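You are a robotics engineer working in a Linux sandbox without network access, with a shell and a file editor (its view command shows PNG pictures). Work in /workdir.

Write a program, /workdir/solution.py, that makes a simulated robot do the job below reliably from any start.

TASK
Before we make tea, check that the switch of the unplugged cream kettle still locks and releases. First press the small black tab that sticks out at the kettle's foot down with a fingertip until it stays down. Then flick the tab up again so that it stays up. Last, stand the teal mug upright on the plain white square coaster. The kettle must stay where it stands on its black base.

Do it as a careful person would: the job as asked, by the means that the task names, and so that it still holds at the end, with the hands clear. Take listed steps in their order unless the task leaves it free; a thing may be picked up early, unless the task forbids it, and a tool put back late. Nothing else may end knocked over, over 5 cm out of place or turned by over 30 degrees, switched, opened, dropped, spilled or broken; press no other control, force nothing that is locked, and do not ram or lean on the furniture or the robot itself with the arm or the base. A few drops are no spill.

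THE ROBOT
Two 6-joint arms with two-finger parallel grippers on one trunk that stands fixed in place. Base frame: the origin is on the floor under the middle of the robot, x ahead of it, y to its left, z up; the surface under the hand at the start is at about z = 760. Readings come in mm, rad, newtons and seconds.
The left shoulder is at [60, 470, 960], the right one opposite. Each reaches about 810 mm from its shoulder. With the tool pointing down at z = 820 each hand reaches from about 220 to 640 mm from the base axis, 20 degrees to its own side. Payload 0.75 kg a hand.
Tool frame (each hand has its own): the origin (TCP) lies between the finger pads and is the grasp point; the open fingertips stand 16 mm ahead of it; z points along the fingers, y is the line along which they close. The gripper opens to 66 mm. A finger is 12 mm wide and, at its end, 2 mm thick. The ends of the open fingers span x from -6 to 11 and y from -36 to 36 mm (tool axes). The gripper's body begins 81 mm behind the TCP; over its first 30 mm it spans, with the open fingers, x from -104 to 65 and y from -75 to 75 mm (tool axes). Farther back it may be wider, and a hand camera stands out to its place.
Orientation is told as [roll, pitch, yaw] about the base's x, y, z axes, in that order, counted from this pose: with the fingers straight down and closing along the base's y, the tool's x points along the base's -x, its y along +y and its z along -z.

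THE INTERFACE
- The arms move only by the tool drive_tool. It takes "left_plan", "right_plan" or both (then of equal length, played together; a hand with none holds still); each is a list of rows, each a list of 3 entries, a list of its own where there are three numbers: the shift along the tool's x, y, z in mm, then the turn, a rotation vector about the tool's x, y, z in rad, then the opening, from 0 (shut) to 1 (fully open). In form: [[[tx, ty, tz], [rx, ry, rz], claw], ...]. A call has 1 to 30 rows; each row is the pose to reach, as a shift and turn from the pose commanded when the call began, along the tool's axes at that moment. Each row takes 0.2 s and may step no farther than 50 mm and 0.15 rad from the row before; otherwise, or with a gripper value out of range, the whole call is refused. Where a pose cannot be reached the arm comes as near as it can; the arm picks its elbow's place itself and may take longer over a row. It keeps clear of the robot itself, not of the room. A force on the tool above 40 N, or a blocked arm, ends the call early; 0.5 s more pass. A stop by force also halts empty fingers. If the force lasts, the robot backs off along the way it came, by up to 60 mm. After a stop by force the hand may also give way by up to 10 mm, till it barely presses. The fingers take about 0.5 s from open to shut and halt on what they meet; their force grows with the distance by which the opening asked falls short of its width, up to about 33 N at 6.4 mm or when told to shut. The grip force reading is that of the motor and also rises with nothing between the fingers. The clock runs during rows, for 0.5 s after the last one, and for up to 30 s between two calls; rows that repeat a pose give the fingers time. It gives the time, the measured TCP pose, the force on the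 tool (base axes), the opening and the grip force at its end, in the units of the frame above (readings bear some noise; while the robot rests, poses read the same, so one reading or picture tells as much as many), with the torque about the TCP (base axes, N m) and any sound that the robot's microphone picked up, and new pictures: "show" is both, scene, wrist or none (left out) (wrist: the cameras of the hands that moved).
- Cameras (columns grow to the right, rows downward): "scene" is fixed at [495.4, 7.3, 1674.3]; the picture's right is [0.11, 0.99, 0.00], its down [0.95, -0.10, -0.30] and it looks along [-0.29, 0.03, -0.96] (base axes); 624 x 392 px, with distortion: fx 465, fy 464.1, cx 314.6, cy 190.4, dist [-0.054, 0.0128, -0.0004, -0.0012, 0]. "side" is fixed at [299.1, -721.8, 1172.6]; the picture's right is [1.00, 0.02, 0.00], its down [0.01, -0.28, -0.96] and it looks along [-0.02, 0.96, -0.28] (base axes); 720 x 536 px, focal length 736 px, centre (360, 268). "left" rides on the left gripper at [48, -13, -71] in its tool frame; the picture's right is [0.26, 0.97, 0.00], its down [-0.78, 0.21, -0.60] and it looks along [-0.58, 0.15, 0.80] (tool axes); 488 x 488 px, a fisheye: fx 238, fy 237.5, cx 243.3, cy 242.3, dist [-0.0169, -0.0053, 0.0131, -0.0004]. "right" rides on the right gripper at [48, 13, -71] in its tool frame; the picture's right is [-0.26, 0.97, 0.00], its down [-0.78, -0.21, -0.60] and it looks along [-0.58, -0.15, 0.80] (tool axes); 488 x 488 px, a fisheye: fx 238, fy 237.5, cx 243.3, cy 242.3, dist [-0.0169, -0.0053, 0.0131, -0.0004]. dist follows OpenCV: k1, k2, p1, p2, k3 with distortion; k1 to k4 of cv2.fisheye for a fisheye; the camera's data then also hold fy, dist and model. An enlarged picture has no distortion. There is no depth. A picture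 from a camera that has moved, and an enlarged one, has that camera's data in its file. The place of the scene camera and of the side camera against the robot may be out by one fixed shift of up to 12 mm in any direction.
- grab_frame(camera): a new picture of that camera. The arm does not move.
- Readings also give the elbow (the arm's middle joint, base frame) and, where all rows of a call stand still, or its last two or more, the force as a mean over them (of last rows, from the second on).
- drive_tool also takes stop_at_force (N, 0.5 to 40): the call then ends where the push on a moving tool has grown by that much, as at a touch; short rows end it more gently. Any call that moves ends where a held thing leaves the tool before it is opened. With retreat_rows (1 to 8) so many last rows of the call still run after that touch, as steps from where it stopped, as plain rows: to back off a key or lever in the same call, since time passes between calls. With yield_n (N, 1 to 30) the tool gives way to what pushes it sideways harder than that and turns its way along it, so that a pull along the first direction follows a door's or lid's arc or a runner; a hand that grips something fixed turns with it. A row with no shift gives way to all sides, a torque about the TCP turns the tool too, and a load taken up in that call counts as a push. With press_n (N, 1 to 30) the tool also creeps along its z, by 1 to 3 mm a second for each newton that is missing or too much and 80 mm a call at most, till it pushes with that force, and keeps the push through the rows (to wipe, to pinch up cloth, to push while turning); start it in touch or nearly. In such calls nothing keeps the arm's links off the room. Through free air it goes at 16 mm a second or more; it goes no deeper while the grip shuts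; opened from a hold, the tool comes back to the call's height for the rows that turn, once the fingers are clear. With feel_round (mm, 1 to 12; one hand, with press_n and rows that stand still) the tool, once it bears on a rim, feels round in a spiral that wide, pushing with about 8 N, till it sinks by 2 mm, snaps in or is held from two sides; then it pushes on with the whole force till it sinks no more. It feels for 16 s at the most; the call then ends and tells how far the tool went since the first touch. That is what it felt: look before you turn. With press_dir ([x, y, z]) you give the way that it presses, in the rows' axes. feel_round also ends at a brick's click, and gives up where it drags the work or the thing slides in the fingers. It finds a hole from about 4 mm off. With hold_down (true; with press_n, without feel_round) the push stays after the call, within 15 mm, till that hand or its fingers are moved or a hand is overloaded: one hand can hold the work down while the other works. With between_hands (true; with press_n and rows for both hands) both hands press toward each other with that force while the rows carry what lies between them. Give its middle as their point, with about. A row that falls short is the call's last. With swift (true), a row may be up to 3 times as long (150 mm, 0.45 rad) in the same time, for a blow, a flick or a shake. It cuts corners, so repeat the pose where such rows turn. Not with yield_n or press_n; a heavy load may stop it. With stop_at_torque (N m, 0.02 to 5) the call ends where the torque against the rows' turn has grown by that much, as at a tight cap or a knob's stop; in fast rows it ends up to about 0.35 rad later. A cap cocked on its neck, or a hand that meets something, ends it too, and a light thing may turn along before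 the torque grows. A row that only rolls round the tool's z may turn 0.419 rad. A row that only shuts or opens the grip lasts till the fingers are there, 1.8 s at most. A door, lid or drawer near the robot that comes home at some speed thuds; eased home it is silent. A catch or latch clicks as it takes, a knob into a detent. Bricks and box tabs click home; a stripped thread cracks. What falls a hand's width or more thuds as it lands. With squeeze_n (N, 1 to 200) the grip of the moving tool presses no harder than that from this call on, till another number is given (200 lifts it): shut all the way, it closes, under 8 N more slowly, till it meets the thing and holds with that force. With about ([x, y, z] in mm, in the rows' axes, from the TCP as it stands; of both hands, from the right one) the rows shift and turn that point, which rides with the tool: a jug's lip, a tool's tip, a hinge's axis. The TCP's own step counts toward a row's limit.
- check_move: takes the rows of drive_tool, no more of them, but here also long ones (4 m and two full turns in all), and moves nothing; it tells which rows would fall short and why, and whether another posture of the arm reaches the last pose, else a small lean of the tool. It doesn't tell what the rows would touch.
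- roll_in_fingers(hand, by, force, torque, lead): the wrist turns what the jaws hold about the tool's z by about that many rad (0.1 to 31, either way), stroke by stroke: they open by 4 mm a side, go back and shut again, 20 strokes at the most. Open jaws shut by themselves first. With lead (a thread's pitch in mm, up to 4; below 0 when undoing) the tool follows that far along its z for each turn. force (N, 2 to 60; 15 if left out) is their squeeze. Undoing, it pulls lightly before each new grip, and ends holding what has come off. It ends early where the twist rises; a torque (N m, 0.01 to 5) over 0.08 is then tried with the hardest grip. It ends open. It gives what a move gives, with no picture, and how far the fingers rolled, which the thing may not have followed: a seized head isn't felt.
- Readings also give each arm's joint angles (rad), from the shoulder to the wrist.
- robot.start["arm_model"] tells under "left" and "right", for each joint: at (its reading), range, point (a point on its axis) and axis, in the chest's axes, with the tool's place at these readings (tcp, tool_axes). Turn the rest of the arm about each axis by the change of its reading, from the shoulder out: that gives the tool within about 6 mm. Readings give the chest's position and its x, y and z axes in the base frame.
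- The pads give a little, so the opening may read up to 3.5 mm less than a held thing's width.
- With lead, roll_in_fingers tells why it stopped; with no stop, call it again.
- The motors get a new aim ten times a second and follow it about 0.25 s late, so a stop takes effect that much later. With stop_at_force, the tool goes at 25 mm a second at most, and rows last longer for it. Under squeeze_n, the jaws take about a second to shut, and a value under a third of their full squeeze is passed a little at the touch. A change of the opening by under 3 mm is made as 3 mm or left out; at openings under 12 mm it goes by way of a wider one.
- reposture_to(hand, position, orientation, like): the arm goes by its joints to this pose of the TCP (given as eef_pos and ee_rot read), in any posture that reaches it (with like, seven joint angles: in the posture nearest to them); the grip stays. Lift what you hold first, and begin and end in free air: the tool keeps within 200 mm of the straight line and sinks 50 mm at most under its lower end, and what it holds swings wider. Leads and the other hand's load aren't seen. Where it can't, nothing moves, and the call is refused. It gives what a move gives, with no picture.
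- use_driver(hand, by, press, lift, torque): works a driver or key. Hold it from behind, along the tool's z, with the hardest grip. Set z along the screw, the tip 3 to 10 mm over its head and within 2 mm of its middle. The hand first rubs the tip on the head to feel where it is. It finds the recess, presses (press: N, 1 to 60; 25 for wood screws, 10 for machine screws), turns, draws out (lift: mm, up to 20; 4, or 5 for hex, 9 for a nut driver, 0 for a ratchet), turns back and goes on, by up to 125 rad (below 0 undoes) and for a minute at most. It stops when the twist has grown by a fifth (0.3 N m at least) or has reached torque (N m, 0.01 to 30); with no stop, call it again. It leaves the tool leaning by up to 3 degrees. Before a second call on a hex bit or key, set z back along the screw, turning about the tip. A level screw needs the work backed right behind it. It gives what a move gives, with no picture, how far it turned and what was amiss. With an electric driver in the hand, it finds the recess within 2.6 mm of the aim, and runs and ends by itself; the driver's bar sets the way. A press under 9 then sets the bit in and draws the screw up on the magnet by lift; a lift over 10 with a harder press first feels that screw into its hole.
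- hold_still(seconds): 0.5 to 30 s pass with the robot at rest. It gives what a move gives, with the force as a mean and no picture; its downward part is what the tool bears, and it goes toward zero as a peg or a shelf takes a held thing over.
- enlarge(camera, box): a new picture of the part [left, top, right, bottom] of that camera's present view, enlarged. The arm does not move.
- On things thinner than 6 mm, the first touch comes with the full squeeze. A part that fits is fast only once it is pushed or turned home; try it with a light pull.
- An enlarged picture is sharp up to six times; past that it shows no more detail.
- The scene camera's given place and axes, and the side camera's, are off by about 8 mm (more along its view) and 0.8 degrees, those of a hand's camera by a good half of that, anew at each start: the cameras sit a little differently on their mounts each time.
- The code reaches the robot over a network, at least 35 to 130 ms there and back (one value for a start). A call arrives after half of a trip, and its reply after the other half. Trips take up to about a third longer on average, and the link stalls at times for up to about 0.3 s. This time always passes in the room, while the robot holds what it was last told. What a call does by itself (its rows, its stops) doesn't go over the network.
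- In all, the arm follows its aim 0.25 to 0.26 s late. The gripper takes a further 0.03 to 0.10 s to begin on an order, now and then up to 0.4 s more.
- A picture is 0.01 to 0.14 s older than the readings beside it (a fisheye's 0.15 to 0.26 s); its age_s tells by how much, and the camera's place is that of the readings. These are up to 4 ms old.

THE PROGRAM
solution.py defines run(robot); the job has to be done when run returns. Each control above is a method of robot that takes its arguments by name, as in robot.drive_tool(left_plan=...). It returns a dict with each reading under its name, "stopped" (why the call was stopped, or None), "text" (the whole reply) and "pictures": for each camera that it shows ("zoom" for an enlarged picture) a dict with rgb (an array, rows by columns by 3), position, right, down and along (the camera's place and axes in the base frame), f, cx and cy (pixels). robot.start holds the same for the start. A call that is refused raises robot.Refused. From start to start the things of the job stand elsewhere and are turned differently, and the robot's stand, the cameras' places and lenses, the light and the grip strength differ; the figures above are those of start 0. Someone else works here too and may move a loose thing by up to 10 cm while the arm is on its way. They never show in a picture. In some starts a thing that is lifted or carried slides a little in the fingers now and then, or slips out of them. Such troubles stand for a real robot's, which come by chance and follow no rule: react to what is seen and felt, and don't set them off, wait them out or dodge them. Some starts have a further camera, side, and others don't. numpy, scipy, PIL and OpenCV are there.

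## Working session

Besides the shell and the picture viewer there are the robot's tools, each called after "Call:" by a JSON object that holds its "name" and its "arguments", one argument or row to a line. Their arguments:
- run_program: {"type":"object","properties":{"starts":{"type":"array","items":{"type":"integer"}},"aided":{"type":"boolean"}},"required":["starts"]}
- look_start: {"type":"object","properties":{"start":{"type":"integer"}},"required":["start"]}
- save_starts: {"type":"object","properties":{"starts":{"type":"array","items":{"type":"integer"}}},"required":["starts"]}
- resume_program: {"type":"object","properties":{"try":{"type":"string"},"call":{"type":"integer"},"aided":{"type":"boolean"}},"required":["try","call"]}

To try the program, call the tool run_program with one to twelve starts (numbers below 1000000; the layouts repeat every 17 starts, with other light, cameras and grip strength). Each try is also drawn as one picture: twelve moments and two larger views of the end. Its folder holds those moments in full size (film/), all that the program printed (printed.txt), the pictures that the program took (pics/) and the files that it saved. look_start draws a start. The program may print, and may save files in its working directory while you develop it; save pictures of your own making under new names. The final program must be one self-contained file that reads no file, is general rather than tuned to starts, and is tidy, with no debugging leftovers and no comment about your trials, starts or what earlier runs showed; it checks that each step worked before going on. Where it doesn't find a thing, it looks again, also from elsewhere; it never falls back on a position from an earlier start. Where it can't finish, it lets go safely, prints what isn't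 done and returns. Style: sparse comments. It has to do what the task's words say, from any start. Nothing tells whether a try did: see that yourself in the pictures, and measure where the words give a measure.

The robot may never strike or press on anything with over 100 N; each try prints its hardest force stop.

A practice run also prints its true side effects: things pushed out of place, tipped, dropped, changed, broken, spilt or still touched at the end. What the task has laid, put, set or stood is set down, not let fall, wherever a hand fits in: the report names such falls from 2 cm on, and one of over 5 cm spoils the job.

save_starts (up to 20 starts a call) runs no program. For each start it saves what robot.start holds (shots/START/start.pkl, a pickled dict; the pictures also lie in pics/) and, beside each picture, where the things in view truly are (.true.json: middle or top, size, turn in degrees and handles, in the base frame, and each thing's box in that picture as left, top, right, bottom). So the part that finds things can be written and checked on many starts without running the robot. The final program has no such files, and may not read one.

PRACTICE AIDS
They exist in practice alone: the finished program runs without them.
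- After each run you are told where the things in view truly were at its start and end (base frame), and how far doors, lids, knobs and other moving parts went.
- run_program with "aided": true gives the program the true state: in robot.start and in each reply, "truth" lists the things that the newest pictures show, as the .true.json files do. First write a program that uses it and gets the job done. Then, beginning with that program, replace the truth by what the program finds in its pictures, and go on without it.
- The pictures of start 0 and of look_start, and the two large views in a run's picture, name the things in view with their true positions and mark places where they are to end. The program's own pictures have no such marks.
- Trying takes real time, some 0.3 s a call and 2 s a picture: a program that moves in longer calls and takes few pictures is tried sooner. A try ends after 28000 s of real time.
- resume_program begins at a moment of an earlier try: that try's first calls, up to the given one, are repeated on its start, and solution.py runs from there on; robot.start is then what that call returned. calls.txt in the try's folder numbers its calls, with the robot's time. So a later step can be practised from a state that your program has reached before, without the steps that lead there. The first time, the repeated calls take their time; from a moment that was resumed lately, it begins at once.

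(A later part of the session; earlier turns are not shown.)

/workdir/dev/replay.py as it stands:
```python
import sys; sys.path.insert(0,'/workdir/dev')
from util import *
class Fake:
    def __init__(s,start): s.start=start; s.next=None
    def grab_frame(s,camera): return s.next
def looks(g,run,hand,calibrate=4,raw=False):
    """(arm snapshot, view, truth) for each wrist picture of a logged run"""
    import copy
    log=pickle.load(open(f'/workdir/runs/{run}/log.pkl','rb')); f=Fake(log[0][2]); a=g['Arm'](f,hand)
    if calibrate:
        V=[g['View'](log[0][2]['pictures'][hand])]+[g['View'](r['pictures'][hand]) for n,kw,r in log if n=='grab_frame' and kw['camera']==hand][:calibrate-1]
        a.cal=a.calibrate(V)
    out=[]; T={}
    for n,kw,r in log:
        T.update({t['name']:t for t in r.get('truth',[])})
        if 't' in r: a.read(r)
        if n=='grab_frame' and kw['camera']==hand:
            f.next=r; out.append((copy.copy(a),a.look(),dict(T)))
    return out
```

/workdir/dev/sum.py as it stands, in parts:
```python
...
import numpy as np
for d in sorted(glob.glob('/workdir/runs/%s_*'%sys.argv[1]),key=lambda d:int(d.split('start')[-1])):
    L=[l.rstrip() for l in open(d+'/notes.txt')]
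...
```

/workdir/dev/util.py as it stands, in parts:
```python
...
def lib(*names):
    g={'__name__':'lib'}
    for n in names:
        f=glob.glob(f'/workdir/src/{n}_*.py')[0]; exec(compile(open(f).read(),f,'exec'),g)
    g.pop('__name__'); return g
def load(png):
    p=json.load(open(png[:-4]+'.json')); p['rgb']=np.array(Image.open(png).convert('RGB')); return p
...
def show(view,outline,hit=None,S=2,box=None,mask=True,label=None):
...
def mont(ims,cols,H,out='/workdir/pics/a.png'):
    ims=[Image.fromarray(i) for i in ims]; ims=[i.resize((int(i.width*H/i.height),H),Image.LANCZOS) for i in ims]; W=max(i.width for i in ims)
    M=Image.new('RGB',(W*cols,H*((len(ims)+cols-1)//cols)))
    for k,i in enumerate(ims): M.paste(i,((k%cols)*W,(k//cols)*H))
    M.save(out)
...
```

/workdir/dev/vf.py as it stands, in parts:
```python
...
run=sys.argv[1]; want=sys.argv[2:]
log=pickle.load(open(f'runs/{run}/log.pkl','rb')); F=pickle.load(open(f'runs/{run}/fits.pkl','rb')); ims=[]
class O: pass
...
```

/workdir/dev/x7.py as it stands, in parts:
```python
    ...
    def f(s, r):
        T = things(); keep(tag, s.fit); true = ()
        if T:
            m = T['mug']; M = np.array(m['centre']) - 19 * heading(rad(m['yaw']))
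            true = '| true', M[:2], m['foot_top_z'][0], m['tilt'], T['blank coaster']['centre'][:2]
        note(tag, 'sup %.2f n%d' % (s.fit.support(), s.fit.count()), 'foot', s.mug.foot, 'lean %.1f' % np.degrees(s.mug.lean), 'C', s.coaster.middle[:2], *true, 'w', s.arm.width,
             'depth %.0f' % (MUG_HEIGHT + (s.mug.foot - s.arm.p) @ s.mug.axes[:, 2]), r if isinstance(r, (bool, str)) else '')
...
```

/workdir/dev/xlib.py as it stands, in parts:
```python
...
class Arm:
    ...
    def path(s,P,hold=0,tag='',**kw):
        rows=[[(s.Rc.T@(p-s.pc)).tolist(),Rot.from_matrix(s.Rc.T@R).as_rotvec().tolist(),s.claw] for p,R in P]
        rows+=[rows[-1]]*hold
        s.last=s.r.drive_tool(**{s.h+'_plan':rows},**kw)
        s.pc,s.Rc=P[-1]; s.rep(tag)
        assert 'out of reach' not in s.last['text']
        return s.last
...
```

Call:
{"name": "run_program", "arguments": {
  "starts": [101,102,103,104,105,106,107,108,109,110,114,115]
}}

```text
start 101: the program ran to its end; ended at 129 s after 89 calls; force stops 0; side effects: none; picture: runs/012_start101/film.png
truly, at the start (base frame, mm): kettle switch middle [397.0, 169.0, 798.0], turned to 0.0 degrees (shut 0.0, open 14.0); mug middle [350.0, -110.0, 807.0], turned -145.0 degrees; blank coaster middle [359.0, 42.0, 762.0], turned 4.0 degrees; kettle lid middle [354.0, 270.0, 975.0], turned to -0.0 degrees (shut 0.0, open 82.0); kettle middle [381.0, 267.0, 874.0], turned -5.0 degrees; kettle base middle [350.0, 270.0, 771.0], turned -5.0 degrees; gift tag middle [530.0, 30.0, 761.0], turned -88.0 degrees; kettle cord middle [345.0, 423.0, 769.0]; gift tag middle [530.0, 100.0, 761.0], turned -86.0 degrees; kettle plug middle [390.0, 470.0, 774.0], turned -90.0 degrees; embosser plate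 middle [655.0, -170.0, 796.0], slid to 0.0 (shut 0.0, open 185.0); tape dispenser middle [520.0, -380.0, 796.0], turned -90.0 degrees; gift tag middle [645.0, 100.0, 761.0], turned -85.0 degrees
truly, at the end (base frame, mm): kettle switch middle [397.0, 169.0, 798.0], turned to 0.0 degrees (shut 0.0, open 14.0); mug middle [354.0, 30.0, 811.0], turned -119.0 degrees; blank coaster middle [359.0, 42.0, 762.0], turned 4.0 degrees; kettle lid middle [354.0, 270.0, 975.0], turned to -0.0 degrees (shut 0.0, open 82.0); kettle middle [381.0, 267.0, 874.0], turned -5.0 degrees; kettle plug middle [390.0, 470.0, 774.0], turned -90.0 degrees; kettle cord middle [345.0, 423.0, 769.0]; seal press lever middle [637.0, 530.0, 912.0], turned to -0.0 degrees (shut 0.0, open 38.0); kettle base middle [350.0, 270.0, 771.0], turned -5.0 degrees; tape dispenser middle [520.0, -380.0, 796.0], turned -90.0 degrees; foil press power switch middle [605.0, -413.0, 796.0], slid to 0.0 (shut 0.0, open 12.0); hole punch lever middle [638.0, 680.0, 883.0], turned to -0.0 degrees (shut 0.0, open 32.0)
truly, parts that move: kettle switch turns from 0 (shut) to 14 (open) degrees: 0 at the start, 0 to 14 on the way, 0 at the end; kettle lid turns from 0 (shut) to 82 (open) degrees: -0 at the start, -0 to -0 on the way, -0 at the end; embosser plate slides from 0 (shut) to 185 (open) mm: 0 at the start, 0 to 0 on the way, 0 at the end; hole punch lever turns from 0 (shut) to 32 (open) degrees: -0 at the start, -0 to -0 on the way, -0 at the end; seal press lever turns from 0 (shut) to 38 (open) degrees: -0 at the start, -0 to -0 on the way, -0 at the end; foil press power switch slides from 0 (shut) to 12 (open) mm: 0 at the start, 0 to 0 on the way, 0 at the end; card table left drawer slides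 from 0 (shut) to 360 (open) mm: 0 at the start, 0 to 0 on the way, 0 at the end; embosser roller turns from 0 (shut) to 360 (open) degrees: 0 at the start, 0 to 0 on the way, 0 at the end
89 done

start 102: the program ran to its end; ended at 138 s after 94 calls; force stops 0; side effects: none; picture: runs/012_start102/film.png
truly, at the start (base frame, mm): kettle switch middle [397.0, 169.0, 798.0], turned to 0.0 degrees (shut 0.0, open 14.0); mug middle [419.0, -135.0, 807.0], turned -41.0 degrees; blank coaster middle [292.0, 1.0, 762.0], turned 0.0 degrees; kettle lid middle [353.0, 270.0, 975.0], turned to -0.0 degrees (shut 0.0, open 82.0); kettle middle [381.0, 267.0, 874.0], turned -5.0 degrees; kettle base middle [350.0, 270.0, 771.0], turned -5.0 degrees; gift tag middle [530.0, 30.0, 761.0], turned -88.0 degrees; gift tag middle [530.0, 100.0, 761.0], turned -86.0 degrees; kettle cord middle [344.0, 423.0, 769.0]; embosser plate middle [655.0, -170.0, 796.0], slid to 0.0 (shut 0.0, open 185.0); tape dispenser middle [520.0, -380.0, 796.0], turned -90.0 degrees; kettle plug middle [390.0, 470.0, 774.0], turned -90.0 degrees
truly, at the end (base frame, mm): kettle switch middle [397.0, 169.0, 798.0], turned to 0.0 degrees (shut 0.0, open 14.0); mug middle [311.0, 1.0, 811.0], turned -14.0 degrees; blank coaster middle [292.0, 1.0, 762.0], turned 0.0 degrees; kettle lid middle [353.0, 270.0, 975.0], turned to -0.0 degrees (shut 0.0, open 82.0); kettle middle [381.0, 267.0, 874.0], turned -5.0 degrees; kettle plug middle [390.0, 470.0, 774.0], turned -90.0 degrees; kettle cord middle [344.0, 423.0, 769.0]; seal press lever middle [637.0, 530.0, 912.0], turned to -0.0 degrees (shut 0.0, open 38.0); kettle base middle [350.0, 270.0, 771.0], turned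 -5.0 degrees; tape dispenser middle [520.0, -380.0, 796.0], turned -90.0 degrees; hole punch lever middle [637.0, 680.0, 883.0], turned to -0.0 degrees (shut 0.0, open 32.0)
truly, parts that move: kettle switch turns from 0 (shut) to 14 (open) degrees: 0 at the start, 0 to 14 on the way, 0 at the end; kettle lid turns from 0 (shut) to 82 (open) degrees: -0 at the start, -0 to -0 on the way, -0 at the end; embosser plate slides from 0 (shut) to 185 (open) mm: 0 at the start, 0 to 0 on the way, 0 at the end; seal press lever turns from 0 (shut) to 38 (open) degrees: -0 at the start, -0 to -0 on the way, -0 at the end; hole punch lever turns from 0 (shut) to 32 (open) degrees: -0 at the start, -0 to -0 on the way, -0 at the end; embosser roller turns from 0 (shut) to 360 (open) degrees: 0 at the start, 0 to 0 on the way, 0 at the end
94 done

start 103: the program ran to its end; ended at 141 s after 95 calls; force stops 0; side effects: none; picture: runs/012_start103/film.png
truly, at the start (base frame, mm): kettle switch middle [447.0, 119.0, 798.0], turned to 0.0 degrees (shut 0.0, open 14.0); mug middle [474.0, -110.0, 807.0], turned -73.0 degrees; blank coaster middle [305.0, -26.0, 762.0], turned -160.0 degrees; kettle lid middle [403.0, 220.0, 975.0], turned to -0.0 degrees (shut 0.0, open 82.0); kettle middle [431.0, 217.0, 874.0], turned -5.0 degrees; kettle base middle [400.0, 220.0, 771.0], turned -5.0 degrees; kettle cord middle [394.0, 373.0, 769.0]; gift tag middle [580.0, 50.0, 761.0], turned -86.0 degrees; gift tag middle [580.0, -20.0, 761.0], turned -88.0 degrees; kettle plug middle [440.0, 420.0, 774.0], turned -90.0 degrees
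truly, at the end (base frame, mm): kettle switch middle [447.0, 119.0, 798.0], turned to 0.0 degrees (shut 0.0, open 14.0); mug middle [317.0, -39.0, 811.0], turned -58.0 degrees; blank coaster middle [305.0, -26.0, 762.0], turned -160.0 degrees; kettle lid middle [404.0, 220.0, 975.0], turned to -0.0 degrees (shut 0.0, open 82.0); kettle plug middle [440.0, 420.0, 774.0], turned -90.0 degrees; kettle cord middle [394.0, 373.0, 769.0]; kettle middle [431.0, 217.0, 874.0], turned -5.0 degrees; tape dispenser middle [570.0, -430.0, 796.0], turned -90.0 degrees; seal press lever middle [687.0, 480.0, 912.0], turned to -0.0 degrees (shut 0.0, open 38.0); kettle base middle [400.0, 220.0, 771.0], turned -5.0 degrees; foil press power switch middle [655.0, -463.0, 796.0], slid to 0.0 (shut 0.0, open 12.0)
truly, parts that move: kettle switch turns from 0 (shut) to 14 (open) degrees: 0 at the start, 0 to 14 on the way, 0 at the end; kettle lid turns from 0 (shut) to 82 (open) degrees: -0 at the start, -0 to -0 on the way, -0 at the end; seal press lever turns from 0 (shut) to 38 (open) degrees: -0 at the start, -0 to -0 on the way, -0 at the end; foil press power switch slides from 0 (shut) to 12 (open) mm: 0 at the start, 0 to 0 on the way, 0 at the end; embosser plate slides from 0 (shut) to 185 (open) mm: 0 at the start, 0 to 0 on the way, 0 at the end; embosser roller turns from 0 (shut) to 360 (open) degrees: 0 at the start, 0 to 0 on the way, 0 at the end
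95 done

start 104: the program ran to its end; ended at 127 s after 91 calls; force stops 0; side effects: none; picture: runs/012_start104/film.png
truly, at the start (base frame, mm): kettle switch middle [447.0, 169.0, 798.0], turned to 0.0 degrees (shut 0.0, open 14.0); mug middle [504.0, -96.0, 807.0], turned -17.0 degrees; blank coaster middle [338.0, -41.0, 762.0], turned -10.0 degrees; kettle lid middle [403.0, 270.0, 975.0], turned to -0.0 degrees (shut 0.0, open 82.0); kettle middle [431.0, 267.0, 874.0], turned -5.0 degrees; kettle base middle [400.0, 270.0, 771.0], turned -5.0 degrees; kettle cord middle [394.0, 423.0, 769.0]; gift tag middle [580.0, 100.0, 761.0], turned -86.0 degrees; gift tag middle [580.0, 30.0, 761.0], turned -88.0 degrees; kettle plug middle [440.0, 470.0, 774.0], turned -90.0 degrees
truly, at the end (base frame, mm): kettle switch middle [447.0, 169.0, 798.0], turned to 0.0 degrees (shut 0.0, open 14.0); mug middle [356.0, -47.0, 811.0], turned -19.0 degrees; blank coaster middle [338.0, -41.0, 762.0], turned -10.0 degrees; kettle lid middle [404.0, 270.0, 975.0], turned to -0.0 degrees (shut 0.0, open 82.0); kettle middle [431.0, 267.0, 874.0], turned -5.0 degrees; kettle cord middle [394.0, 423.0, 769.0]; kettle plug middle [440.0, 470.0, 774.0], turned -90.0 degrees; kettle base middle [400.0, 270.0, 771.0], turned -5.0 degrees; tape dispenser middle [570.0, -380.0, 796.0], turned -90.0 degrees; seal press lever middle [687.0, 530.0, 912.0], turned to -0.0 degrees (shut 0.0, open 38.0); foil press power switch middle [655.0, -413.0, 796.0], slid to 0.0 (shut 0.0, open 12.0)
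truly, parts that move: kettle switch turns from 0 (shut) to 14 (open) degrees: 0 at the start, 0 to 14 on the way, 0 at the end; kettle lid turns from 0 (shut) to 82 (open) degrees: -0 at the start, -0 to -0 on the way, -0 at the end; seal press lever turns from 0 (shut) to 38 (open) degrees: -0 at the start, -0 to -0 on the way, -0 at the end; foil press power switch slides from 0 (shut) to 12 (open) mm: 0 at the start, 0 to 0 on the way, 0 at the end; embosser plate slides from 0 (shut) to 185 (open) mm: 0 at the start, 0 to 0 on the way, 0 at the end; embosser roller turns from 0 (shut) to 360 (open) degrees: 0 at the start, 0 to 0 on the way, 0 at the end
91 done

start 105: the program ran to its end; ended at 134 s after 95 calls; force stops 0; side effects: none; picture: runs/012_start105/film.png
truly, at the start (base frame, mm): kettle switch middle [447.0, 169.0, 798.0], turned to 0.0 degrees (shut 0.0, open 14.0); mug middle [437.0, -126.0, 807.0], turned 177.0 degrees; blank coaster middle [421.0, 2.0, 762.0], turned -70.0 degrees; kettle lid middle [403.0, 270.0, 975.0], turned to -0.0 degrees (shut 0.0, open 82.0); kettle middle [431.0, 267.0, 874.0], turned -5.0 degrees; kettle base middle [400.0, 270.0, 771.0], turned -5.0 degrees; gift tag middle [580.0, 30.0, 761.0], turned -88.0 degrees; gift tag middle [580.0, 100.0, 761.0], turned -86.0 degrees; tape dispenser middle [570.0, -380.0, 796.0], turned -90.0 degrees; kettle cord middle [394.0, 423.0, 769.0]
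truly, at the end (base frame, mm): kettle switch middle [447.0, 169.0, 798.0], turned to 0.0 degrees (shut 0.0, open 14.0); mug middle [410.0, 0.0, 811.0], turned -157.0 degrees; blank coaster middle [423.0, 5.0, 762.0], turned -70.0 degrees; kettle lid middle [404.0, 270.0, 975.0], turned to -0.0 degrees (shut 0.0, open 82.0); kettle middle [431.0, 267.0, 874.0], turned -5.0 degrees; kettle cord middle [394.0, 423.0, 769.0]; kettle base middle [400.0, 270.0, 771.0], turned -5.0 degrees; tape dispenser middle [570.0, -380.0, 796.0], turned -90.0 degrees; seal press lever middle [687.0, 530.0, 912.0], turned to -0.0 degrees (shut 0.0, open 38.0)
truly, parts that move: kettle switch turns from 0 (shut) to 14 (open) degrees: 0 at the start, 0 to 14 on the way, 0 at the end; kettle lid turns from 0 (shut) to 82 (open) degrees: -0 at the start, -0 to -0 on the way, -0 at the end; seal press lever turns from 0 (shut) to 38 (open) degrees: -0 at the start, -0 to -0 on the way, -0 at the end; foil press power switch slides from 0 (shut) to 12 (open) mm: 0 at the start, 0 to 0 on the way, 0 at the end; card table left drawer slides from 0 (shut) to 360 (open) mm: 0 at the start, 0 to 0 on the way, 0 at the end; embosser plate slides from 0 (shut) to 185 (open) mm: 0 at the start, 0 to 0 on the way, 0 at the end; embosser roller turns from 0 (shut) to 360 (open) degrees: 0 at the start, 0 to 0 on the way, 0 at the end; embosser crank turns from 0 (shut) to 800 (open) degrees: 0 at the start, 0 to 0 on the way, 0 at the end
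95 done

start 106: the program ran to its end; ended at 124 s after 88 calls; force stops 0; side effects: none; picture: runs/012_start106/film.png
truly, at the start (base frame, mm): kettle switch middle [397.0, 169.0, 798.0], turned to 0.0 degrees (shut 0.0, open 14.0); mug middle [415.0, -125.0, 807.0], turned 41.0 degrees; blank coaster middle [268.0, -67.0, 762.0], turned 89.0 degrees; kettle lid middle [353.0, 270.0, 975.0], turned to -0.0 degrees (shut 0.0, open 82.0); kettle middle [381.0, 267.0, 874.0], turned -5.0 degrees; kettle base middle [350.0, 270.0, 771.0], turned -5.0 degrees; gift tag middle [530.0, 30.0, 761.0], turned -88.0 degrees; gift tag middle [530.0, 100.0, 761.0], turned -86.0 degrees; kettle cord middle [344.0, 423.0, 769.0]
truly, at the end (base frame, mm): kettle switch middle [397.0, 169.0, 798.0], turned to 0.0 degrees (shut 0.0, open 14.0); mug middle [279.0, -47.0, 811.0], turned 63.0 degrees; blank coaster middle [268.0, -66.0, 762.0], turned 89.0 degrees; kettle lid middle [354.0, 270.0, 975.0], turned to -0.0 degrees (shut 0.0, open 82.0); kettle middle [381.0, 267.0, 874.0], turned -5.0 degrees; kettle plug middle [390.0, 470.0, 774.0], turned -90.0 degrees; kettle cord middle [344.0, 423.0, 769.0]; seal press lever middle [637.0, 530.0, 912.0], turned to -0.0 degrees (shut 0.0, open 38.0); kettle base middle [350.0, 270.0, 771.0], turned -5.0 degrees; tape dispenser middle [520.0, -380.0, 796.0], turned -90.0 degrees; foil press power switch middle [605.0, -413.0, 796.0], slid to 0.0 (shut 0.0, open 12.0); hole punch lever middle [637.0, 680.0, 883.0], turned to -0.0 degrees (shut 0.0, open 32.0)
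truly, parts that move: kettle switch turns from 0 (shut) to 14 (open) degrees: 0 at the start, 0 to 14 on the way, 0 at the end; kettle lid turns from 0 (shut) to 82 (open) degrees: -0 at the start, -0 to -0 on the way, -0 at the end; seal press lever turns from 0 (shut) to 38 (open) degrees: -0 at the start, -0 to -0 on the way, -0 at the end; hole punch lever turns from 0 (shut) to 32 (open) degrees: -0 at the start, -0 to -0 on the way, -0 at the end; foil press power switch slides from 0 (shut) to 12 (open) mm: 0 at the start, 0 to 0 on the way, 0 at the end; embosser plate slides from 0 (shut) to 185 (open) mm: 0 at the start, 0 to 0 on the way, 0 at the end; embosser roller turns from 0 (shut) to 360 (open) degrees: 0 at the start, 0 to 0 on the way, 0 at the end
88 done

start 107: the program ran to its end; ended at 131 s after 92 calls; force stops 0; side effects: none; picture: runs/012_start107/film.png
truly, at the start (base frame, mm): kettle switch middle [447.0, 119.0, 798.0], turned to 0.0 degrees (shut 0.0, open 14.0); mug middle [534.0, -156.0, 807.0], turned -130.0 degrees; blank coaster middle [426.0, -13.0, 762.0], turned 94.0 degrees; kettle lid middle [404.0, 220.0, 975.0], turned to -0.0 degrees (shut 0.0, open 82.0); kettle middle [431.0, 217.0, 874.0], turned -5.0 degrees; kettle base middle [400.0, 220.0, 771.0], turned -5.0 degrees; kettle cord middle [395.0, 373.0, 769.0]; kettle plug middle [440.0, 420.0, 774.0], turned -90.0 degrees; gift tag middle [580.0, 50.0, 761.0], turned -86.0 degrees; gift tag middle [580.0, -20.0, 761.0], turned -88.0 degrees
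truly, at the end (base frame, mm): kettle switch middle [447.0, 119.0, 798.0], turned to 0.0 degrees (shut 0.0, open 14.0); mug middle [424.0, -29.0, 811.0], turned -105.0 degrees; blank coaster middle [426.0, -13.0, 762.0], turned 94.0 degrees; kettle lid middle [404.0, 220.0, 975.0], turned to -0.0 degrees (shut 0.0, open 82.0); kettle plug middle [440.0, 420.0, 774.0], turned -90.0 degrees; kettle cord middle [395.0, 373.0, 769.0]; kettle middle [431.0, 217.0, 874.0], turned -5.0 degrees; tape dispenser middle [570.0, -430.0, 796.0], turned -90.0 degrees; seal press lever middle [687.0, 480.0, 912.0], turned to -0.0 degrees (shut 0.0, open 38.0); kettle base middle [400.0, 220.0, 771.0], turned -5.0 degrees
truly, parts that move: kettle switch turns from 0 (shut) to 14 (open) degrees: 0 at the start, 0 to 14 on the way, 0 at the end; kettle lid turns from 0 (shut) to 82 (open) degrees: -0 at the start, -0 to -0 on the way, -0 at the end; seal press lever turns from 0 (shut) to 38 (open) degrees: -0 at the start, -0 to -0 on the way, -0 at the end; embosser plate slides from 0 (shut) to 185 (open) mm: 0 at the start, 0 to 0 on the way, 0 at the end; embosser roller turns from 0 (shut) to 360 (open) degrees: 0 at the start, 0 to 0 on the way, 0 at the end; embosser crank turns from 0 (shut) to 800 (open) degrees: 0 at the start, 0 to 0 on the way, 0 at the end
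92 done

start 108: the program ran to its end; ended at 180 s after 131 calls; force stops 0; side effects: none; picture: runs/012_start108/film.png
truly, at the start (base frame, mm): kettle switch middle [397.0, 169.0, 798.0], turned to 0.0 degrees (shut 0.0, open 14.0); mug middle [406.0, 58.0, 807.0], turned -1.0 degrees; blank coaster middle [256.0, 40.0, 762.0], turned 72.0 degrees; kettle lid middle [354.0, 270.0, 975.0], turned to -0.0 degrees (shut 0.0, open 82.0); kettle middle [381.0, 267.0, 874.0], turned -5.0 degrees; gift tag middle [530.0, 30.0, 761.0], turned -88.0 degrees; gift tag middle [530.0, 100.0, 761.0], turned -86.0 degrees; kettle base middle [350.0, 270.0, 771.0], turned -5.0 degrees; kettle cord middle [345.0, 423.0, 769.0]; embosser plate middle [655.0, -170.0, 796.0], slid to 0.0 (shut 0.0, open 185.0); kettle plug middle [390.0, 470.0, 774.0], turned -90.0 degrees; gift tag middle [645.0, 100.0, 761.0], turned -85.0 degrees; tape dispenser middle [520.0, -380.0, 796.0], turned -90.0 degrees
truly, at the end (base frame, mm): kettle switch middle [397.0, 169.0, 798.0], turned to 0.0 degrees (shut 0.0, open 14.0); mug middle [274.0, 46.0, 811.0], turned 12.0 degrees; blank coaster middle [256.0, 40.0, 762.0], turned 72.0 degrees; kettle lid middle [354.0, 270.0, 975.0], turned to -0.0 degrees (shut 0.0, open 82.0); kettle middle [381.0, 267.0, 874.0], turned -5.0 degrees; kettle cord middle [345.0, 423.0, 769.0]; kettle plug middle [390.0, 470.0, 774.0], turned -90.0 degrees; seal press lever middle [637.0, 530.0, 912.0], turned to -0.0 degrees (shut 0.0, open 38.0); kettle base middle [350.0, 270.0, 771.0], turned -5.0 degrees; tape dispenser middle [520.0, -380.0, 796.0], turned -90.0 degrees; foil press power switch middle [605.0, -413.0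, 796.0], slid to 0.0 (shut 0.0, open 12.0); hole punch lever middle [638.0, 680.0, 883.0], turned to -0.0 degrees (shut 0.0, open 32.0)
truly, parts that move: kettle switch turns from 0 (shut) to 14 (open) degrees: 0 at the start, 0 to 14 on the way, 0 at the end; kettle lid turns from 0 (shut) to 82 (open) degrees: -0 at the start, -0 to -0 on the way, -0 at the end; embosser plate slides from 0 (shut) to 185 (open) mm: 0 at the start, 0 to 0 on the way, 0 at the end; seal press lever turns from 0 (shut) to 38 (open) degrees: -0 at the start, -0 to -0 on the way, -0 at the end; hole punch lever turns from 0 (shut) to 32 (open) degrees: -0 at the start, -0 to -0 on the way, -0 at the end; foil press power switch slides from 0 (shut) to 12 (open) mm: 0 at the start, 0 to 0 on the way, 0 at the end; embosser roller turns from 0 (shut) to 360 (open) degrees: 0 at the start, 0 to 0 on the way, 0 at the end
131 done

start 109: the program ran to its end; ended at 182 s after 133 calls; force stops 0; side effects: none; picture: runs/012_start109/film.png
truly, at the start (base frame, mm): kettle switch middle [447.0, 119.0, 798.0], turned to 0.0 degrees (shut 0.0, open 14.0); mug middle [390.0, -164.0, 807.0], turned -13.0 degrees; blank coaster middle [460.0, 37.0, 762.0], turned -8.0 degrees; kettle lid middle [403.0, 220.0, 975.0], turned to -0.0 degrees (shut 0.0, open 82.0); kettle middle [431.0, 217.0, 874.0], turned -5.0 degrees; kettle base middle [400.0, 220.0, 771.0], turned -5.0 degrees; kettle cord middle [394.0, 373.0, 769.0]; gift tag middle [580.0, -20.0, 761.0], turned -88.0 degrees; gift tag middle [580.0, 50.0, 761.0], turned -86.0 degrees; kettle plug middle [440.0, 420.0, 774.0], turned -90.0 degrees
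truly, at the end (base frame, mm): kettle switch middle [447.0, 119.0, 798.0], turned to 0.0 degrees (shut 0.0, open 14.0); mug middle [480.0, 35.0, 811.0], turned 2.0 degrees; blank coaster middle [461.0, 38.0, 762.0], turned -9.0 degrees; kettle lid middle [404.0, 220.0, 975.0], turned to -0.0 degrees (shut 0.0, open 82.0); kettle plug middle [440.0, 420.0, 774.0], turned -90.0 degrees; kettle cord middle [394.0, 373.0, 769.0]; kettle middle [431.0, 217.0, 874.0], turned -5.0 degrees; tape dispenser middle [570.0, -430.0, 796.0], turned -90.0 degrees; seal press lever middle [687.0, 480.0, 912.0], turned to -0.0 degrees (shut 0.0, open 38.0); kettle base middle [400.0, 220.0, 771.0], turned -5.0 degrees; foil press power switch middle [655.0, -463.0, 796.0], slid to 0.0 (shut 0.0, open 12.0)
truly, parts that move: kettle switch turns from 0 (shut) to 14 (open) degrees: 0 at the start, 0 to 14 on the way, 0 at the end; kettle lid turns from 0 (shut) to 82 (open) degrees: -0 at the start, -0 to -0 on the way, -0 at the end; seal press lever turns from 0 (shut) to 38 (open) degrees: -0 at the start, -0 to -0 on the way, -0 at the end; embosser plate slides from 0 (shut) to 185 (open) mm: 0 at the start, 0 to 0 on the way, 0 at the end; foil press power switch slides from 0 (shut) to 12 (open) mm: 0 at the start, 0 to 0 on the way, 0 at the end
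93 the right arm does not reach [439.  48. 950.]
133 done

start 110: the program ran to its end; ended at 169 s after 118 calls; force stops 0; side effects: none; picture: runs/012_start110/film.png
truly, at the start (base frame, mm): kettle switch middle [397.0, 69.0, 798.0], turned to 0.0 degrees (shut 0.0, open 14.0); mug middle [377.0, -71.0, 807.0], turned -48.0 degrees; blank coaster middle [255.0, -12.0, 762.0], turned 6.0 degrees; kettle lid middle [353.0, 170.0, 975.0], turned to -0.0 degrees (shut 0.0, open 82.0); kettle middle [381.0, 167.0, 874.0], turned -5.0 degrees; kettle base middle [350.0, 170.0, 771.0], turned -5.0 degrees; gift tag middle [530.0, -70.0, 761.0], turned -88.0 degrees; gift tag middle [530.0, 0.0, 761.0], turned -86.0 degrees; kettle cord middle [344.0, 323.0, 769.0]; kettle plug middle [390.0, 370.0, 774.0], turned -90.0 degrees; embosser plate middle [655.0, -270.0, 796.0], slid to 0.0 (shut 0.0, open 185.0); gift tag middle [645.0, 0.0, 761.0], turned -85.0 degrees
truly, at the end (base frame, mm): kettle switch middle [397.0, 69.0, 798.0], turned to 0.0 degrees (shut 0.0, open 14.0); mug middle [271.0, -21.0, 811.0], turned -35.0 degrees; blank coaster middle [255.0, -12.0, 762.0], turned 6.0 degrees; kettle lid middle [354.0, 170.0, 975.0], turned to -0.0 degrees (shut 0.0, open 82.0); kettle plug middle [390.0, 370.0, 774.0], turned -90.0 degrees; kettle cord middle [344.0, 323.0, 769.0]; seal press lever middle [637.0, 430.0, 912.0], turned to -0.0 degrees (shut 0.0, open 38.0); tape dispenser middle [520.0, -480.0, 796.0], turned -90.0 degrees; kettle middle [381.0, 167.0, 874.0], turned -5.0 degrees; hole punch lever middle [637.0, 580.0, 883.0], turned to -0.0 degrees (shut 0.0, open 32.0); foil press power switch middle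 [605.0, -513.0, 796.0], slid to 0.0 (shut 0.0, open 12.0); kettle base middle [350.0, 170.0, 771.0], turned -5.0 degrees; seal press ram middle [665.0, 430.0, 797.0], slid to -0.0 (shut 0.0, open 16.0)
truly, parts that move: kettle switch turns from 0 (shut) to 14 (open) degrees: 0 at the start, 0 to 14 on the way, 0 at the end; kettle lid turns from 0 (shut) to 82 (open) degrees: -0 at the start, -0 to -0 on the way, -0 at the end; embosser plate slides from 0 (shut) to 185 (open) mm: 0 at the start, 0 to 0 on the way, 0 at the end; seal press lever turns from 0 (shut) to 38 (open) degrees: -0 at the start, -0 to -0 on the way, -0 at the end; hole punch lever turns from 0 (shut) to 32 (open) degrees: -0 at the start, -0 to -0 on the way, -0 at the end; seal press ram slides from 0 (shut) to 16 (open) mm: -0 at the start, -0 to -0 on the way, -0 at the end; foil press power switch slides from 0 (shut) to 12 (open) mm: 0 at the start, 0 to 0 on the way, 0 at the end; card table left drawer slides from 0 (shut) to 360 (open) mm: 0 at the start, 0 to 0 on the way, 0 at the end
118 done

start 114: the program ran to its end; ended at 144 s after 102 calls; force stops 0; side effects: none; picture: runs/012_start114/film.png
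truly, at the start (base frame, mm): kettle switch middle [447.0, 119.0, 798.0], turned to 0.0 degrees (shut 0.0, open 14.0); mug middle [366.0, -177.0, 807.0], turned -113.0 degrees; blank coaster middle [392.0, -11.0, 762.0], turned -164.0 degrees; kettle lid middle [403.0, 220.0, 975.0], turned to -0.0 degrees (shut 0.0, open 82.0); kettle middle [431.0, 217.0, 874.0], turned -5.0 degrees; kettle base middle [400.0, 220.0, 771.0], turned -5.0 degrees; kettle cord middle [394.0, 373.0, 769.0]; gift tag middle [580.0, -20.0, 761.0], turned -88.0 degrees; gift tag middle [580.0, 50.0, 761.0], turned -86.0 degrees; kettle plug middle [440.0, 420.0, 774.0], turned -90.0 degrees
truly, at the end (base frame, mm): kettle switch middle [447.0, 119.0, 798.0], turned to 0.0 degrees (shut 0.0, open 14.0); mug middle [392.0, -25.0, 811.0], turned -93.0 degrees; blank coaster middle [392.0, -11.0, 762.0], turned -164.0 degrees; kettle lid middle [403.0, 220.0, 975.0], turned to -0.0 degrees (shut 0.0, open 82.0); kettle plug middle [440.0, 420.0, 774.0], turned -90.0 degrees; kettle cord middle [394.0, 373.0, 769.0]; kettle middle [431.0, 217.0, 874.0], turned -5.0 degrees; seal press lever middle [687.0, 480.0, 912.0], turned to -0.0 degrees (shut 0.0, open 38.0); tape dispenser middle [570.0, -430.0, 796.0], turned -90.0 degrees; kettle base middle [400.0, 220.0, 771.0], turned -5.0 degrees
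truly, parts that move: kettle switch turns from 0 (shut) to 14 (open) degrees: 0 at the start, 0 to 14 on the way, 0 at the end; kettle lid turns from 0 (shut) to 82 (open) degrees: -0 at the start, -0 to -0 on the way, -0 at the end; seal press lever turns from 0 (shut) to 38 (open) degrees: -0 at the start, -0 to -0 on the way, -0 at the end; embosser plate slides from 0 (shut) to 185 (open) mm: 0 at the start, 0 to 0 on the way, 0 at the end; embosser roller turns from 0 (shut) to 360 (open) degrees: 0 at the start, 0 to 0 on the way, 0 at the end
70 the hand's camera does not make out the mug
102 done

start 115: the program ran to its end; ended at 160 s after 128 calls; force stops 0; side effects: none; picture: runs/012_start115/film.png
truly, at the start (base frame, mm): kettle switch middle [447.0, 69.0, 798.0], turned to 0.0 degrees (shut 0.0, open 14.0); mug middle [457.0, -92.0, 807.0], turned -104.0 degrees; blank coaster middle [331.0, -184.0, 762.0], turned -51.0 degrees; kettle lid middle [404.0, 170.0, 975.0], turned to -0.0 degrees (shut 0.0, open 82.0); kettle middle [431.0, 167.0, 874.0], turned -5.0 degrees; kettle base middle [400.0, 170.0, 771.0], turned -5.0 degrees; kettle cord middle [395.0, 323.0, 769.0]; kettle plug middle [440.0, 370.0, 774.0], turned -90.0 degrees; gift tag middle [580.0, -70.0, 761.0], turned -88.0 degrees; gift tag middle [580.0, 0.0, 761.0], turned -86.0 degrees; embosser plate middle [705.0, -270.0, 796.0], slid to 0.0 (shut 0.0, open 185.0); tape dispenser middle [570.0, -480.0, 796.0], turned -90.0 degrees
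truly, at the end (base frame, mm): kettle switch middle [447.0, 69.0, 798.0], turned to 0.0 degrees (shut 0.0, open 14.0); mug middle [325.0, -200.0, 811.0], turned -113.0 degrees; blank coaster middle [331.0, -184.0, 762.0], turned -51.0 degrees; kettle lid middle [404.0, 170.0, 975.0], turned to -0.0 degrees (shut 0.0, open 82.0); kettle plug middle [440.0, 370.0, 774.0], turned -90.0 degrees; kettle cord middle [395.0, 323.0, 769.0]; kettle middle [431.0, 167.0, 874.0], turned -5.0 degrees; tape dispenser middle [570.0, -480.0, 796.0], turned -90.0 degrees; seal press lever middle [687.0, 430.0, 912.0], turned to -0.0 degrees (shut 0.0, open 38.0); hole punch lever middle [688.0, 580.0, 883.0], turned to -0.0 degrees (shut 0.0, open 32.0); kettle base middle [400.0, 170.0, 771.0], turned -5.0 degrees
truly, parts that move: kettle switch turns from 0 (shut) to 14 (open) degrees: 0 at the start, 0 to 14 on the way, 0 at the end; kettle lid turns from 0 (shut) to 82 (open) degrees: -0 at the start, -0 to -0 on the way, -0 at the end; embosser plate slides from 0 (shut) to 185 (open) mm: 0 at the start, 0 to 0 on the way, 0 at the end; seal press lever turns from 0 (shut) to 38 (open) degrees: -0 at the start, -0 to -0 on the way, -0 at the end; hole punch lever turns from 0 (shut) to 32 (open) degrees: -0 at the start, -0 to -0 on the way, -0 at the end; foil press power switch slides from 0 (shut) to 12 (open) mm: 0 at the start, 0 to 0 on the way, 0 at the end; embosser roller turns from 0 (shut) to 360 (open) degrees: 0 at the start, 0 to 0 on the way, 0 at the end; embosser crank turns from 0 (shut) to 800 (open) degrees: 0 at the start, 0 to 0 on the way, 0 at the end
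128 done
```

```bash
cd /workdir; python dev/sum.py 012; for s in 109; do grep -v tip runs/012_start$s/notes.txt | cut -c1-130 | sed -n '4,70p' | awk '!/coas.*False/'; done; echo; grep -v tip runs/012_start114/notes.txt | cut -c1-130 | sed -n '4,14p'; echo;  grep -v tip runs/012_start105/notes.txt | cut -c1-130 | tail -18
```

```text
012_start101 cal ['0.95', '0.98'] sw n21 min 0.85 mug n6 min 0.63 held min 0.53 depth (21, 21) ['[ 5.  66.  90.2] -1']   []
012_start102 cal ['0.92', '0.97'] sw n20 min 0.87 mug n8 min 0.70 held min 0.69 depth (22, 20) ['[ 5.  43.2 63. ] -1']   []
012_start103 cal ['0.83', '0.98'] sw n22 min 0.76 mug n6 min 0.75 held min 0.74 depth (20, 18) ['[ 5.  42.4 60.8] -1']   []
012_start104 cal ['0.93', '0.98'] sw n22 min 0.82 mug n6 min 0.60 held min 0.62 depth (21, 21) ['[ 5.  56.2 56.1] -1']   []
012_start105 cal ['0.87', '0.96'] sw n19 min 0.87 mug n9 min 0.67 held min 0.52 depth (20, 19) ['[15.  35.3 52.4] -1']   []
012_start106 cal ['0.91', '0.95'] sw n20 min 0.79 mug n6 min 0.63 held min 0.48 depth (20, 20) ['[ 5.  44.  61.7] -1']   []
012_start107 cal ['0.91', '0.91'] sw n20 min 0.82 mug n6 min 0.63 held min 0.56 depth (21, 9) ['[15.  33.6 51.1] -1']   []
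012_start108 cal ['0.95', '0.97'] sw n21 min 0.81 mug n14 min 0.67 held min 0.58 depth (22, 11) ['[25.  58.6 45.6] -1', '[ 5.  49.3 68.8] -1']   []
012_start109 cal ['0.72', '0.80', '0.98'] sw n19 min 0.69 mug n15 min 0.62 held min 0.61 depth (20, 19) ['[25.  62.9 66.2] -1', '[35.  80.9 80.6] -1']   ['93 PRINT the right arm does not reach [439.  48. 950.]']
012_start110 cal ['0.95', '0.91'] sw n19 min 0.74 mug n12 min 0.63 held min 0.59 depth (20, 10) ['[ 5.  55.6 41.3] -1', '[ 5.  44.2 68.7] -1']   []
012_start114 cal ['0.87', '0.97'] sw n22 min 0.79 mug n9 min 0.18 held min 0.63 depth (22, 21) ['[ 5.  45.5 55.3] -1', '[ 5.  41.8 55.2] -1']   ["70 PRINT the hand's camera does not make out the mug"]
012_start115 cal ['0.95', '0.97'] sw n23 min 0.84 mug n15 min 0.63 held min 0.54 depth (22, 20) ['[ 5.  39.6 30.8] -1', '[ 5.  45.6 45.1] -1']   []
11 survey [390.7 217.7   0. ] 295.0 [ 369.5 -161.1  760. ] [451.5  34.7 764. ]
24 PRINT    text: heard: click
46 PRINT    text: heard: click
56 survey [390.7 217.7   0. ] 295.0 [ 369.7 -161.3  760. ] [452.2  35.6 764. ]
58 mug sup 0.99 n123 foot [ 379.5 -165.1  760. ] lean 0.0 C [452.2  35.6] w 66.0 depth -116 
58 coas sup 1.00 n80 foot [ 379.5 -165.1  760. ] lean 0.0 C [462.   30.9] w 66.0 depth -114 True
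60 mug sup 0.98 n122 foot [ 381.2 -165.4  760. ] lean 0.0 C [462.   30.9] w 66.0 depth -67 
62 mug sup 0.93 n115 foot [ 384.5 -110.5  760. ] lean 0.0 C [462.   30.9] w 66.0 depth -31 
65 mug sup 0.98 n123 foot [ 387.7 -113.2  760. ] lean 0.0 C [462.   30.9] w 66.0 depth -114 
65 coas sup 1.00 n80 foot [ 387.7 -113.2  760. ] lean 0.0 C [464.9  29.9] w 66.0 depth -113 True
67 mug sup 0.92 n122 foot [ 387.7 -113.1  760. ] lean 0.0 C [464.9  29.9] w 66.0 depth -70 
69 mug sup 0.88 n114 foot [ 385.7 -111.9  760. ] lean 0.0 C [464.9  29.9] w 66.0 depth -31 
71 mug sup 0.93 n106 foot [ 384.5 -110.9  760. ] lean 0.0 C [464.9  29.9] w 66.0 depth -3 
73 mug sup 0.94 n91 foot [ 383.4 -110.4  760. ] lean 0.0 C [464.9  29.9] w 66.0 depth 19 
74 hold [25.  62.9 66.2] -1 spot None
76 held sup 0.87 n66 foot [ 377.2 -113.4  771.6] lean 1.6 C [464.9  29.9] w 6.2 depth 20 
78 held sup 0.89 n66 foot [ 377.8 -113.4  779.1] lean 0.2 C [464.9  29.9] w 6.2 depth 20 
80 held sup 0.94 n67 foot [399.5 -76.3 780.9] lean 1.0 C [464.9  29.9] w 6.2 depth 20 
82 held sup 1.00 n67 foot [421.1 -41.3 777.3] lean 0.6 C [464.9  29.9] w 6.2 depth 20 
84 held sup 0.96 n68 foot [443.5  -6.4 778.3] lean 0.3 C [464.9  29.9] w 6.2 depth 19 
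84 coas sup 1.00 n17 foot [443.5  -6.4 778.2] lean 0.3 C [466.8  31.6] w 6.2 depth 19 True
86 held sup 0.71 n68 foot [465.9  29.7 778. ] lean 0.2 C [466.8  31.6] w 6.2 depth 19 
86 coas sup 0.96 n47 foot [466.   29.7 780.1] lean 0.3 C [468.8  30.8] w 6.2 depth 19 True
88 held sup 0.71 n68 foot [468.4  31.8 778.6] lean 0.2 C [468.8  30.8] w 6.2 depth 19 
88 coas sup 0.96 n47 foot [468.4  31.8 778.2] lean 0.2 C [469.6  31.4] w 6.2 depth 19 True
90 set down [470.2  33.1 766.9]
93 mug sup 0.69 n122 foot [471.6  32.6 764. ] lean 0.0 C [469.6  31.4] w 65.5 depth -49 
93 coas sup 1.00 n48 foot [471.6  32.6 764. ] lean 0.0 C [470.1  30. ] w 65.5 depth -51 True
93 PRINT the right arm does not reach [439.  48. 950.]
110 survey [390.7 217.7   0. ] 295.0 [476.2  42.8 760. ] [470.1  30.  764. ]
112 mug sup 0.69 n111 foot [464.8  36.9 760. ] lean 0.0 C [470.1  30. ] w 65.5 depth -115 
114 mug sup 0.68 n123 foot [462.6  37.7 760. ] lean 0.0 C [470.1  30. ] w 65.5 depth -67 
116 mug sup 0.69 n117 foot [461.9  38.5 760. ] lean 0.0 C [470.1  30. ] w 65.5 depth -32 
118 mug sup 0.72 n105 foot [460.8  39.3 760. ] lean 0.0 C [470.1  30. ] w 65.5 depth -3 
120 mug sup 0.62 n84 foot [459.1  40.  760. ] lean 0.0 C [470.1  30. ] w 65.5 depth 17 
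121 hold [35.  80.9 80.6] -1 spot None
123 held sup 0.61 n56 foot [454.9  33.7 769.2] lean 2.5 C [470.1  30. ] w 8.2 depth 20 
123 coas sup 1.00 n47 foot [454.9  33.7 774.3] lean 2.6 C [458.3  37.2] w 8.2 depth 20 True
125 held sup 0.64 n56 foot [459.6  38.2 783.6] lean 0.8 C [458.3  37.2] w 8.2 depth 20 
125 coas sup 1.00 n48 foot [459.6  38.3 784.6] lean 0.7 C [458.4  37. ] w 8.2 depth 20 True
128 set down [461.1  39.7 766.9]
131 mug sup 0.66 n121 foot [461.6  31.7 764. ] lean 0.0 C [458.4  37. ] w 66.0 depth -54 
131 coas sup 1.00 n42 foot [461.6  31.7 764. ] lean 0.0 C [461.5  35.9] w 66.0 depth -55 True
133 PRINT done

27 PRINT    text: heard: click
51 PRINT    text: heard: click
62 survey [387.8 226.5   0. ] 296.0 [ 370.5 -154.3  760. ] [383.3  -4.4 764. ]
64 mug sup 0.77 n119 foot [ 362.9 -164.7  760. ] lean 0.0 C [383.3  -4.4] w 66.1 depth -107 
64 coas sup 1.00 n69 foot [ 362.9 -164.7  760. ] lean 0.0 C [400.9 -20.5] w 66.1 depth -108 True
66 mug sup 0.89 n115 foot [ 365.6 -166.4  760. ] lean 0.0 C [400.9 -20.5] w 66.1 depth -65 
68 mug sup 0.18 n83 foot [ 365.6 -166.4  760. ] lean 0.0 C [400.9 -20.5] w 66.1 depth -31 EXC
68 hold [ 5.  45.5 55.3] -1 spot None
70 PRINT the hand's camera does not make out the mug
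71 survey [387.8 226.5   0. ] 296.0 [ 436.4 -134.1  760. ] [383.4  -4.6 764. ]
73 mug sup 0.80 n121 foot [ 430.4 -144.7  760. ] lean 0.0 C [383.4  -4.6] w 66.1 depth -112 

76 held sup 0.80 n67 foot [ 453.2 -188.4  772.3] lean 1.7 C [418.7  -3.3] w 4.2 depth 19 
76 coas sup 1.00 n75 foot [ 453.3 -188.4  771.1] lean 1.8 C [415.9  -2.7] w 4.2 depth 19 True
78 held sup 0.81 n67 foot [ 455.6 -189.1  780. ] lean 0.2 C [415.9  -2.7] w 4.2 depth 19 
78 coas sup 1.00 n80 foot [ 455.6 -189.1  780.6] lean 0.1 C [416.1  -2.5] w 4.2 depth 19 True
80 held sup 0.73 n66 foot [ 445.3 -150.1  782.8] lean 0.2 C [416.1  -2.5] w 4.2 depth 20 
80 coas sup 1.00 n68 foot [ 445.3 -150.1  783.3] lean 0.2 C [418.4  -0.7] w 4.2 depth 20 True
82 held sup 0.67 n66 foot [ 436.7 -106.5  778.8] lean 0.3 C [418.4  -0.7] w 4.2 depth 20 
82 coas sup 1.00 n53 foot [ 436.7 -106.5  779.5] lean 0.2 C [420.2   0.8] w 4.2 depth 20 True
84 held sup 0.52 n66 foot [432.2 -65.5 778. ] lean 0.4 C [420.2   0.8] w 4.2 depth 20 
84 coas sup 1.00 n35 foot [432.2 -65.5 778.1] lean 0.5 C [422.7   1.1] w 4.2 depth 20 True
86 held sup 0.53 n66 foot [425.2 -24.9 778.3] lean 0.3 C [422.7   1.1] w 4.2 depth 20 
86 coas sup 1.00 n25 foot [425.2 -24.9 778.2] lean 0.3 C [424.3   2.1] w 4.2 depth 20 True
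88 held sup 0.56 n69 foot [425.    3.3 777.5] lean 2.6 C [424.3   2.1] w 3.8 depth 19 
88 coas sup 1.00 n30 foot [425.    3.3 779.2] lean 2.6 C [425.7   2.5] w 3.8 depth 19 True
90 set down [427.6   6.9 767.6]
93 mug sup 0.67 n116 foot [430.8   7.3 764. ] lean 0.0 C [425.7   2.5] w 65.7 depth -58 
93 coas sup 1.00 n33 foot [430.8   7.3 764. ] lean 0.0 C [428.6   7. ] w 65.7 depth -60 True
95 PRINT done
```

```bash
cd /workdir; cat > dev/worst.py <<'E'
import sys; sys.path.insert(0,'dev')
from replay import *
g=lib('a','b'); tag=sys.argv[2]; rows=[]
for d in glob.glob('runs/%s_*'%sys.argv[1]):
    L=[(float(l.split('sup ')[1].split()[0]),int(l.split()[0]),d) for l in open(d+'/notes.txt') if l.split()[1]==tag and 'sup ' in l]
    rows.append(min(L))
ims=[]
class O: pass
for s,n,d in sorted(rows)[:6]:
    log=pickle.load(open(d+'/log.pkl','rb')); F=pickle.load(open(d+'/fits.pkl','rb'))
    v=g['View'](next(iter(log[n][2]['pictures'].values())))
    _,v.p,v.R,pts,used,hit,_=[f for f in F if f[-1]==n and f[0]==tag.replace('tip','sw')][0]; o=O(); o.points,o.used=pts,used
    ims.append(show(v,o,hit,S=3,label='%s %d %.2f'%(d[5:],n,s),mask=False,box=[30,60,330,360] if tag=='held' else None))
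mont(ims,3,500)
E
python dev/worst.py 012 held; grep -h held runs/01[012]*/notes.txt | awk '{for(i=1;i<=NF;i++) if($i=="w") print $(i+1)}' | sort -n | head -3
```

```text
3.4
3.4
3.4
```

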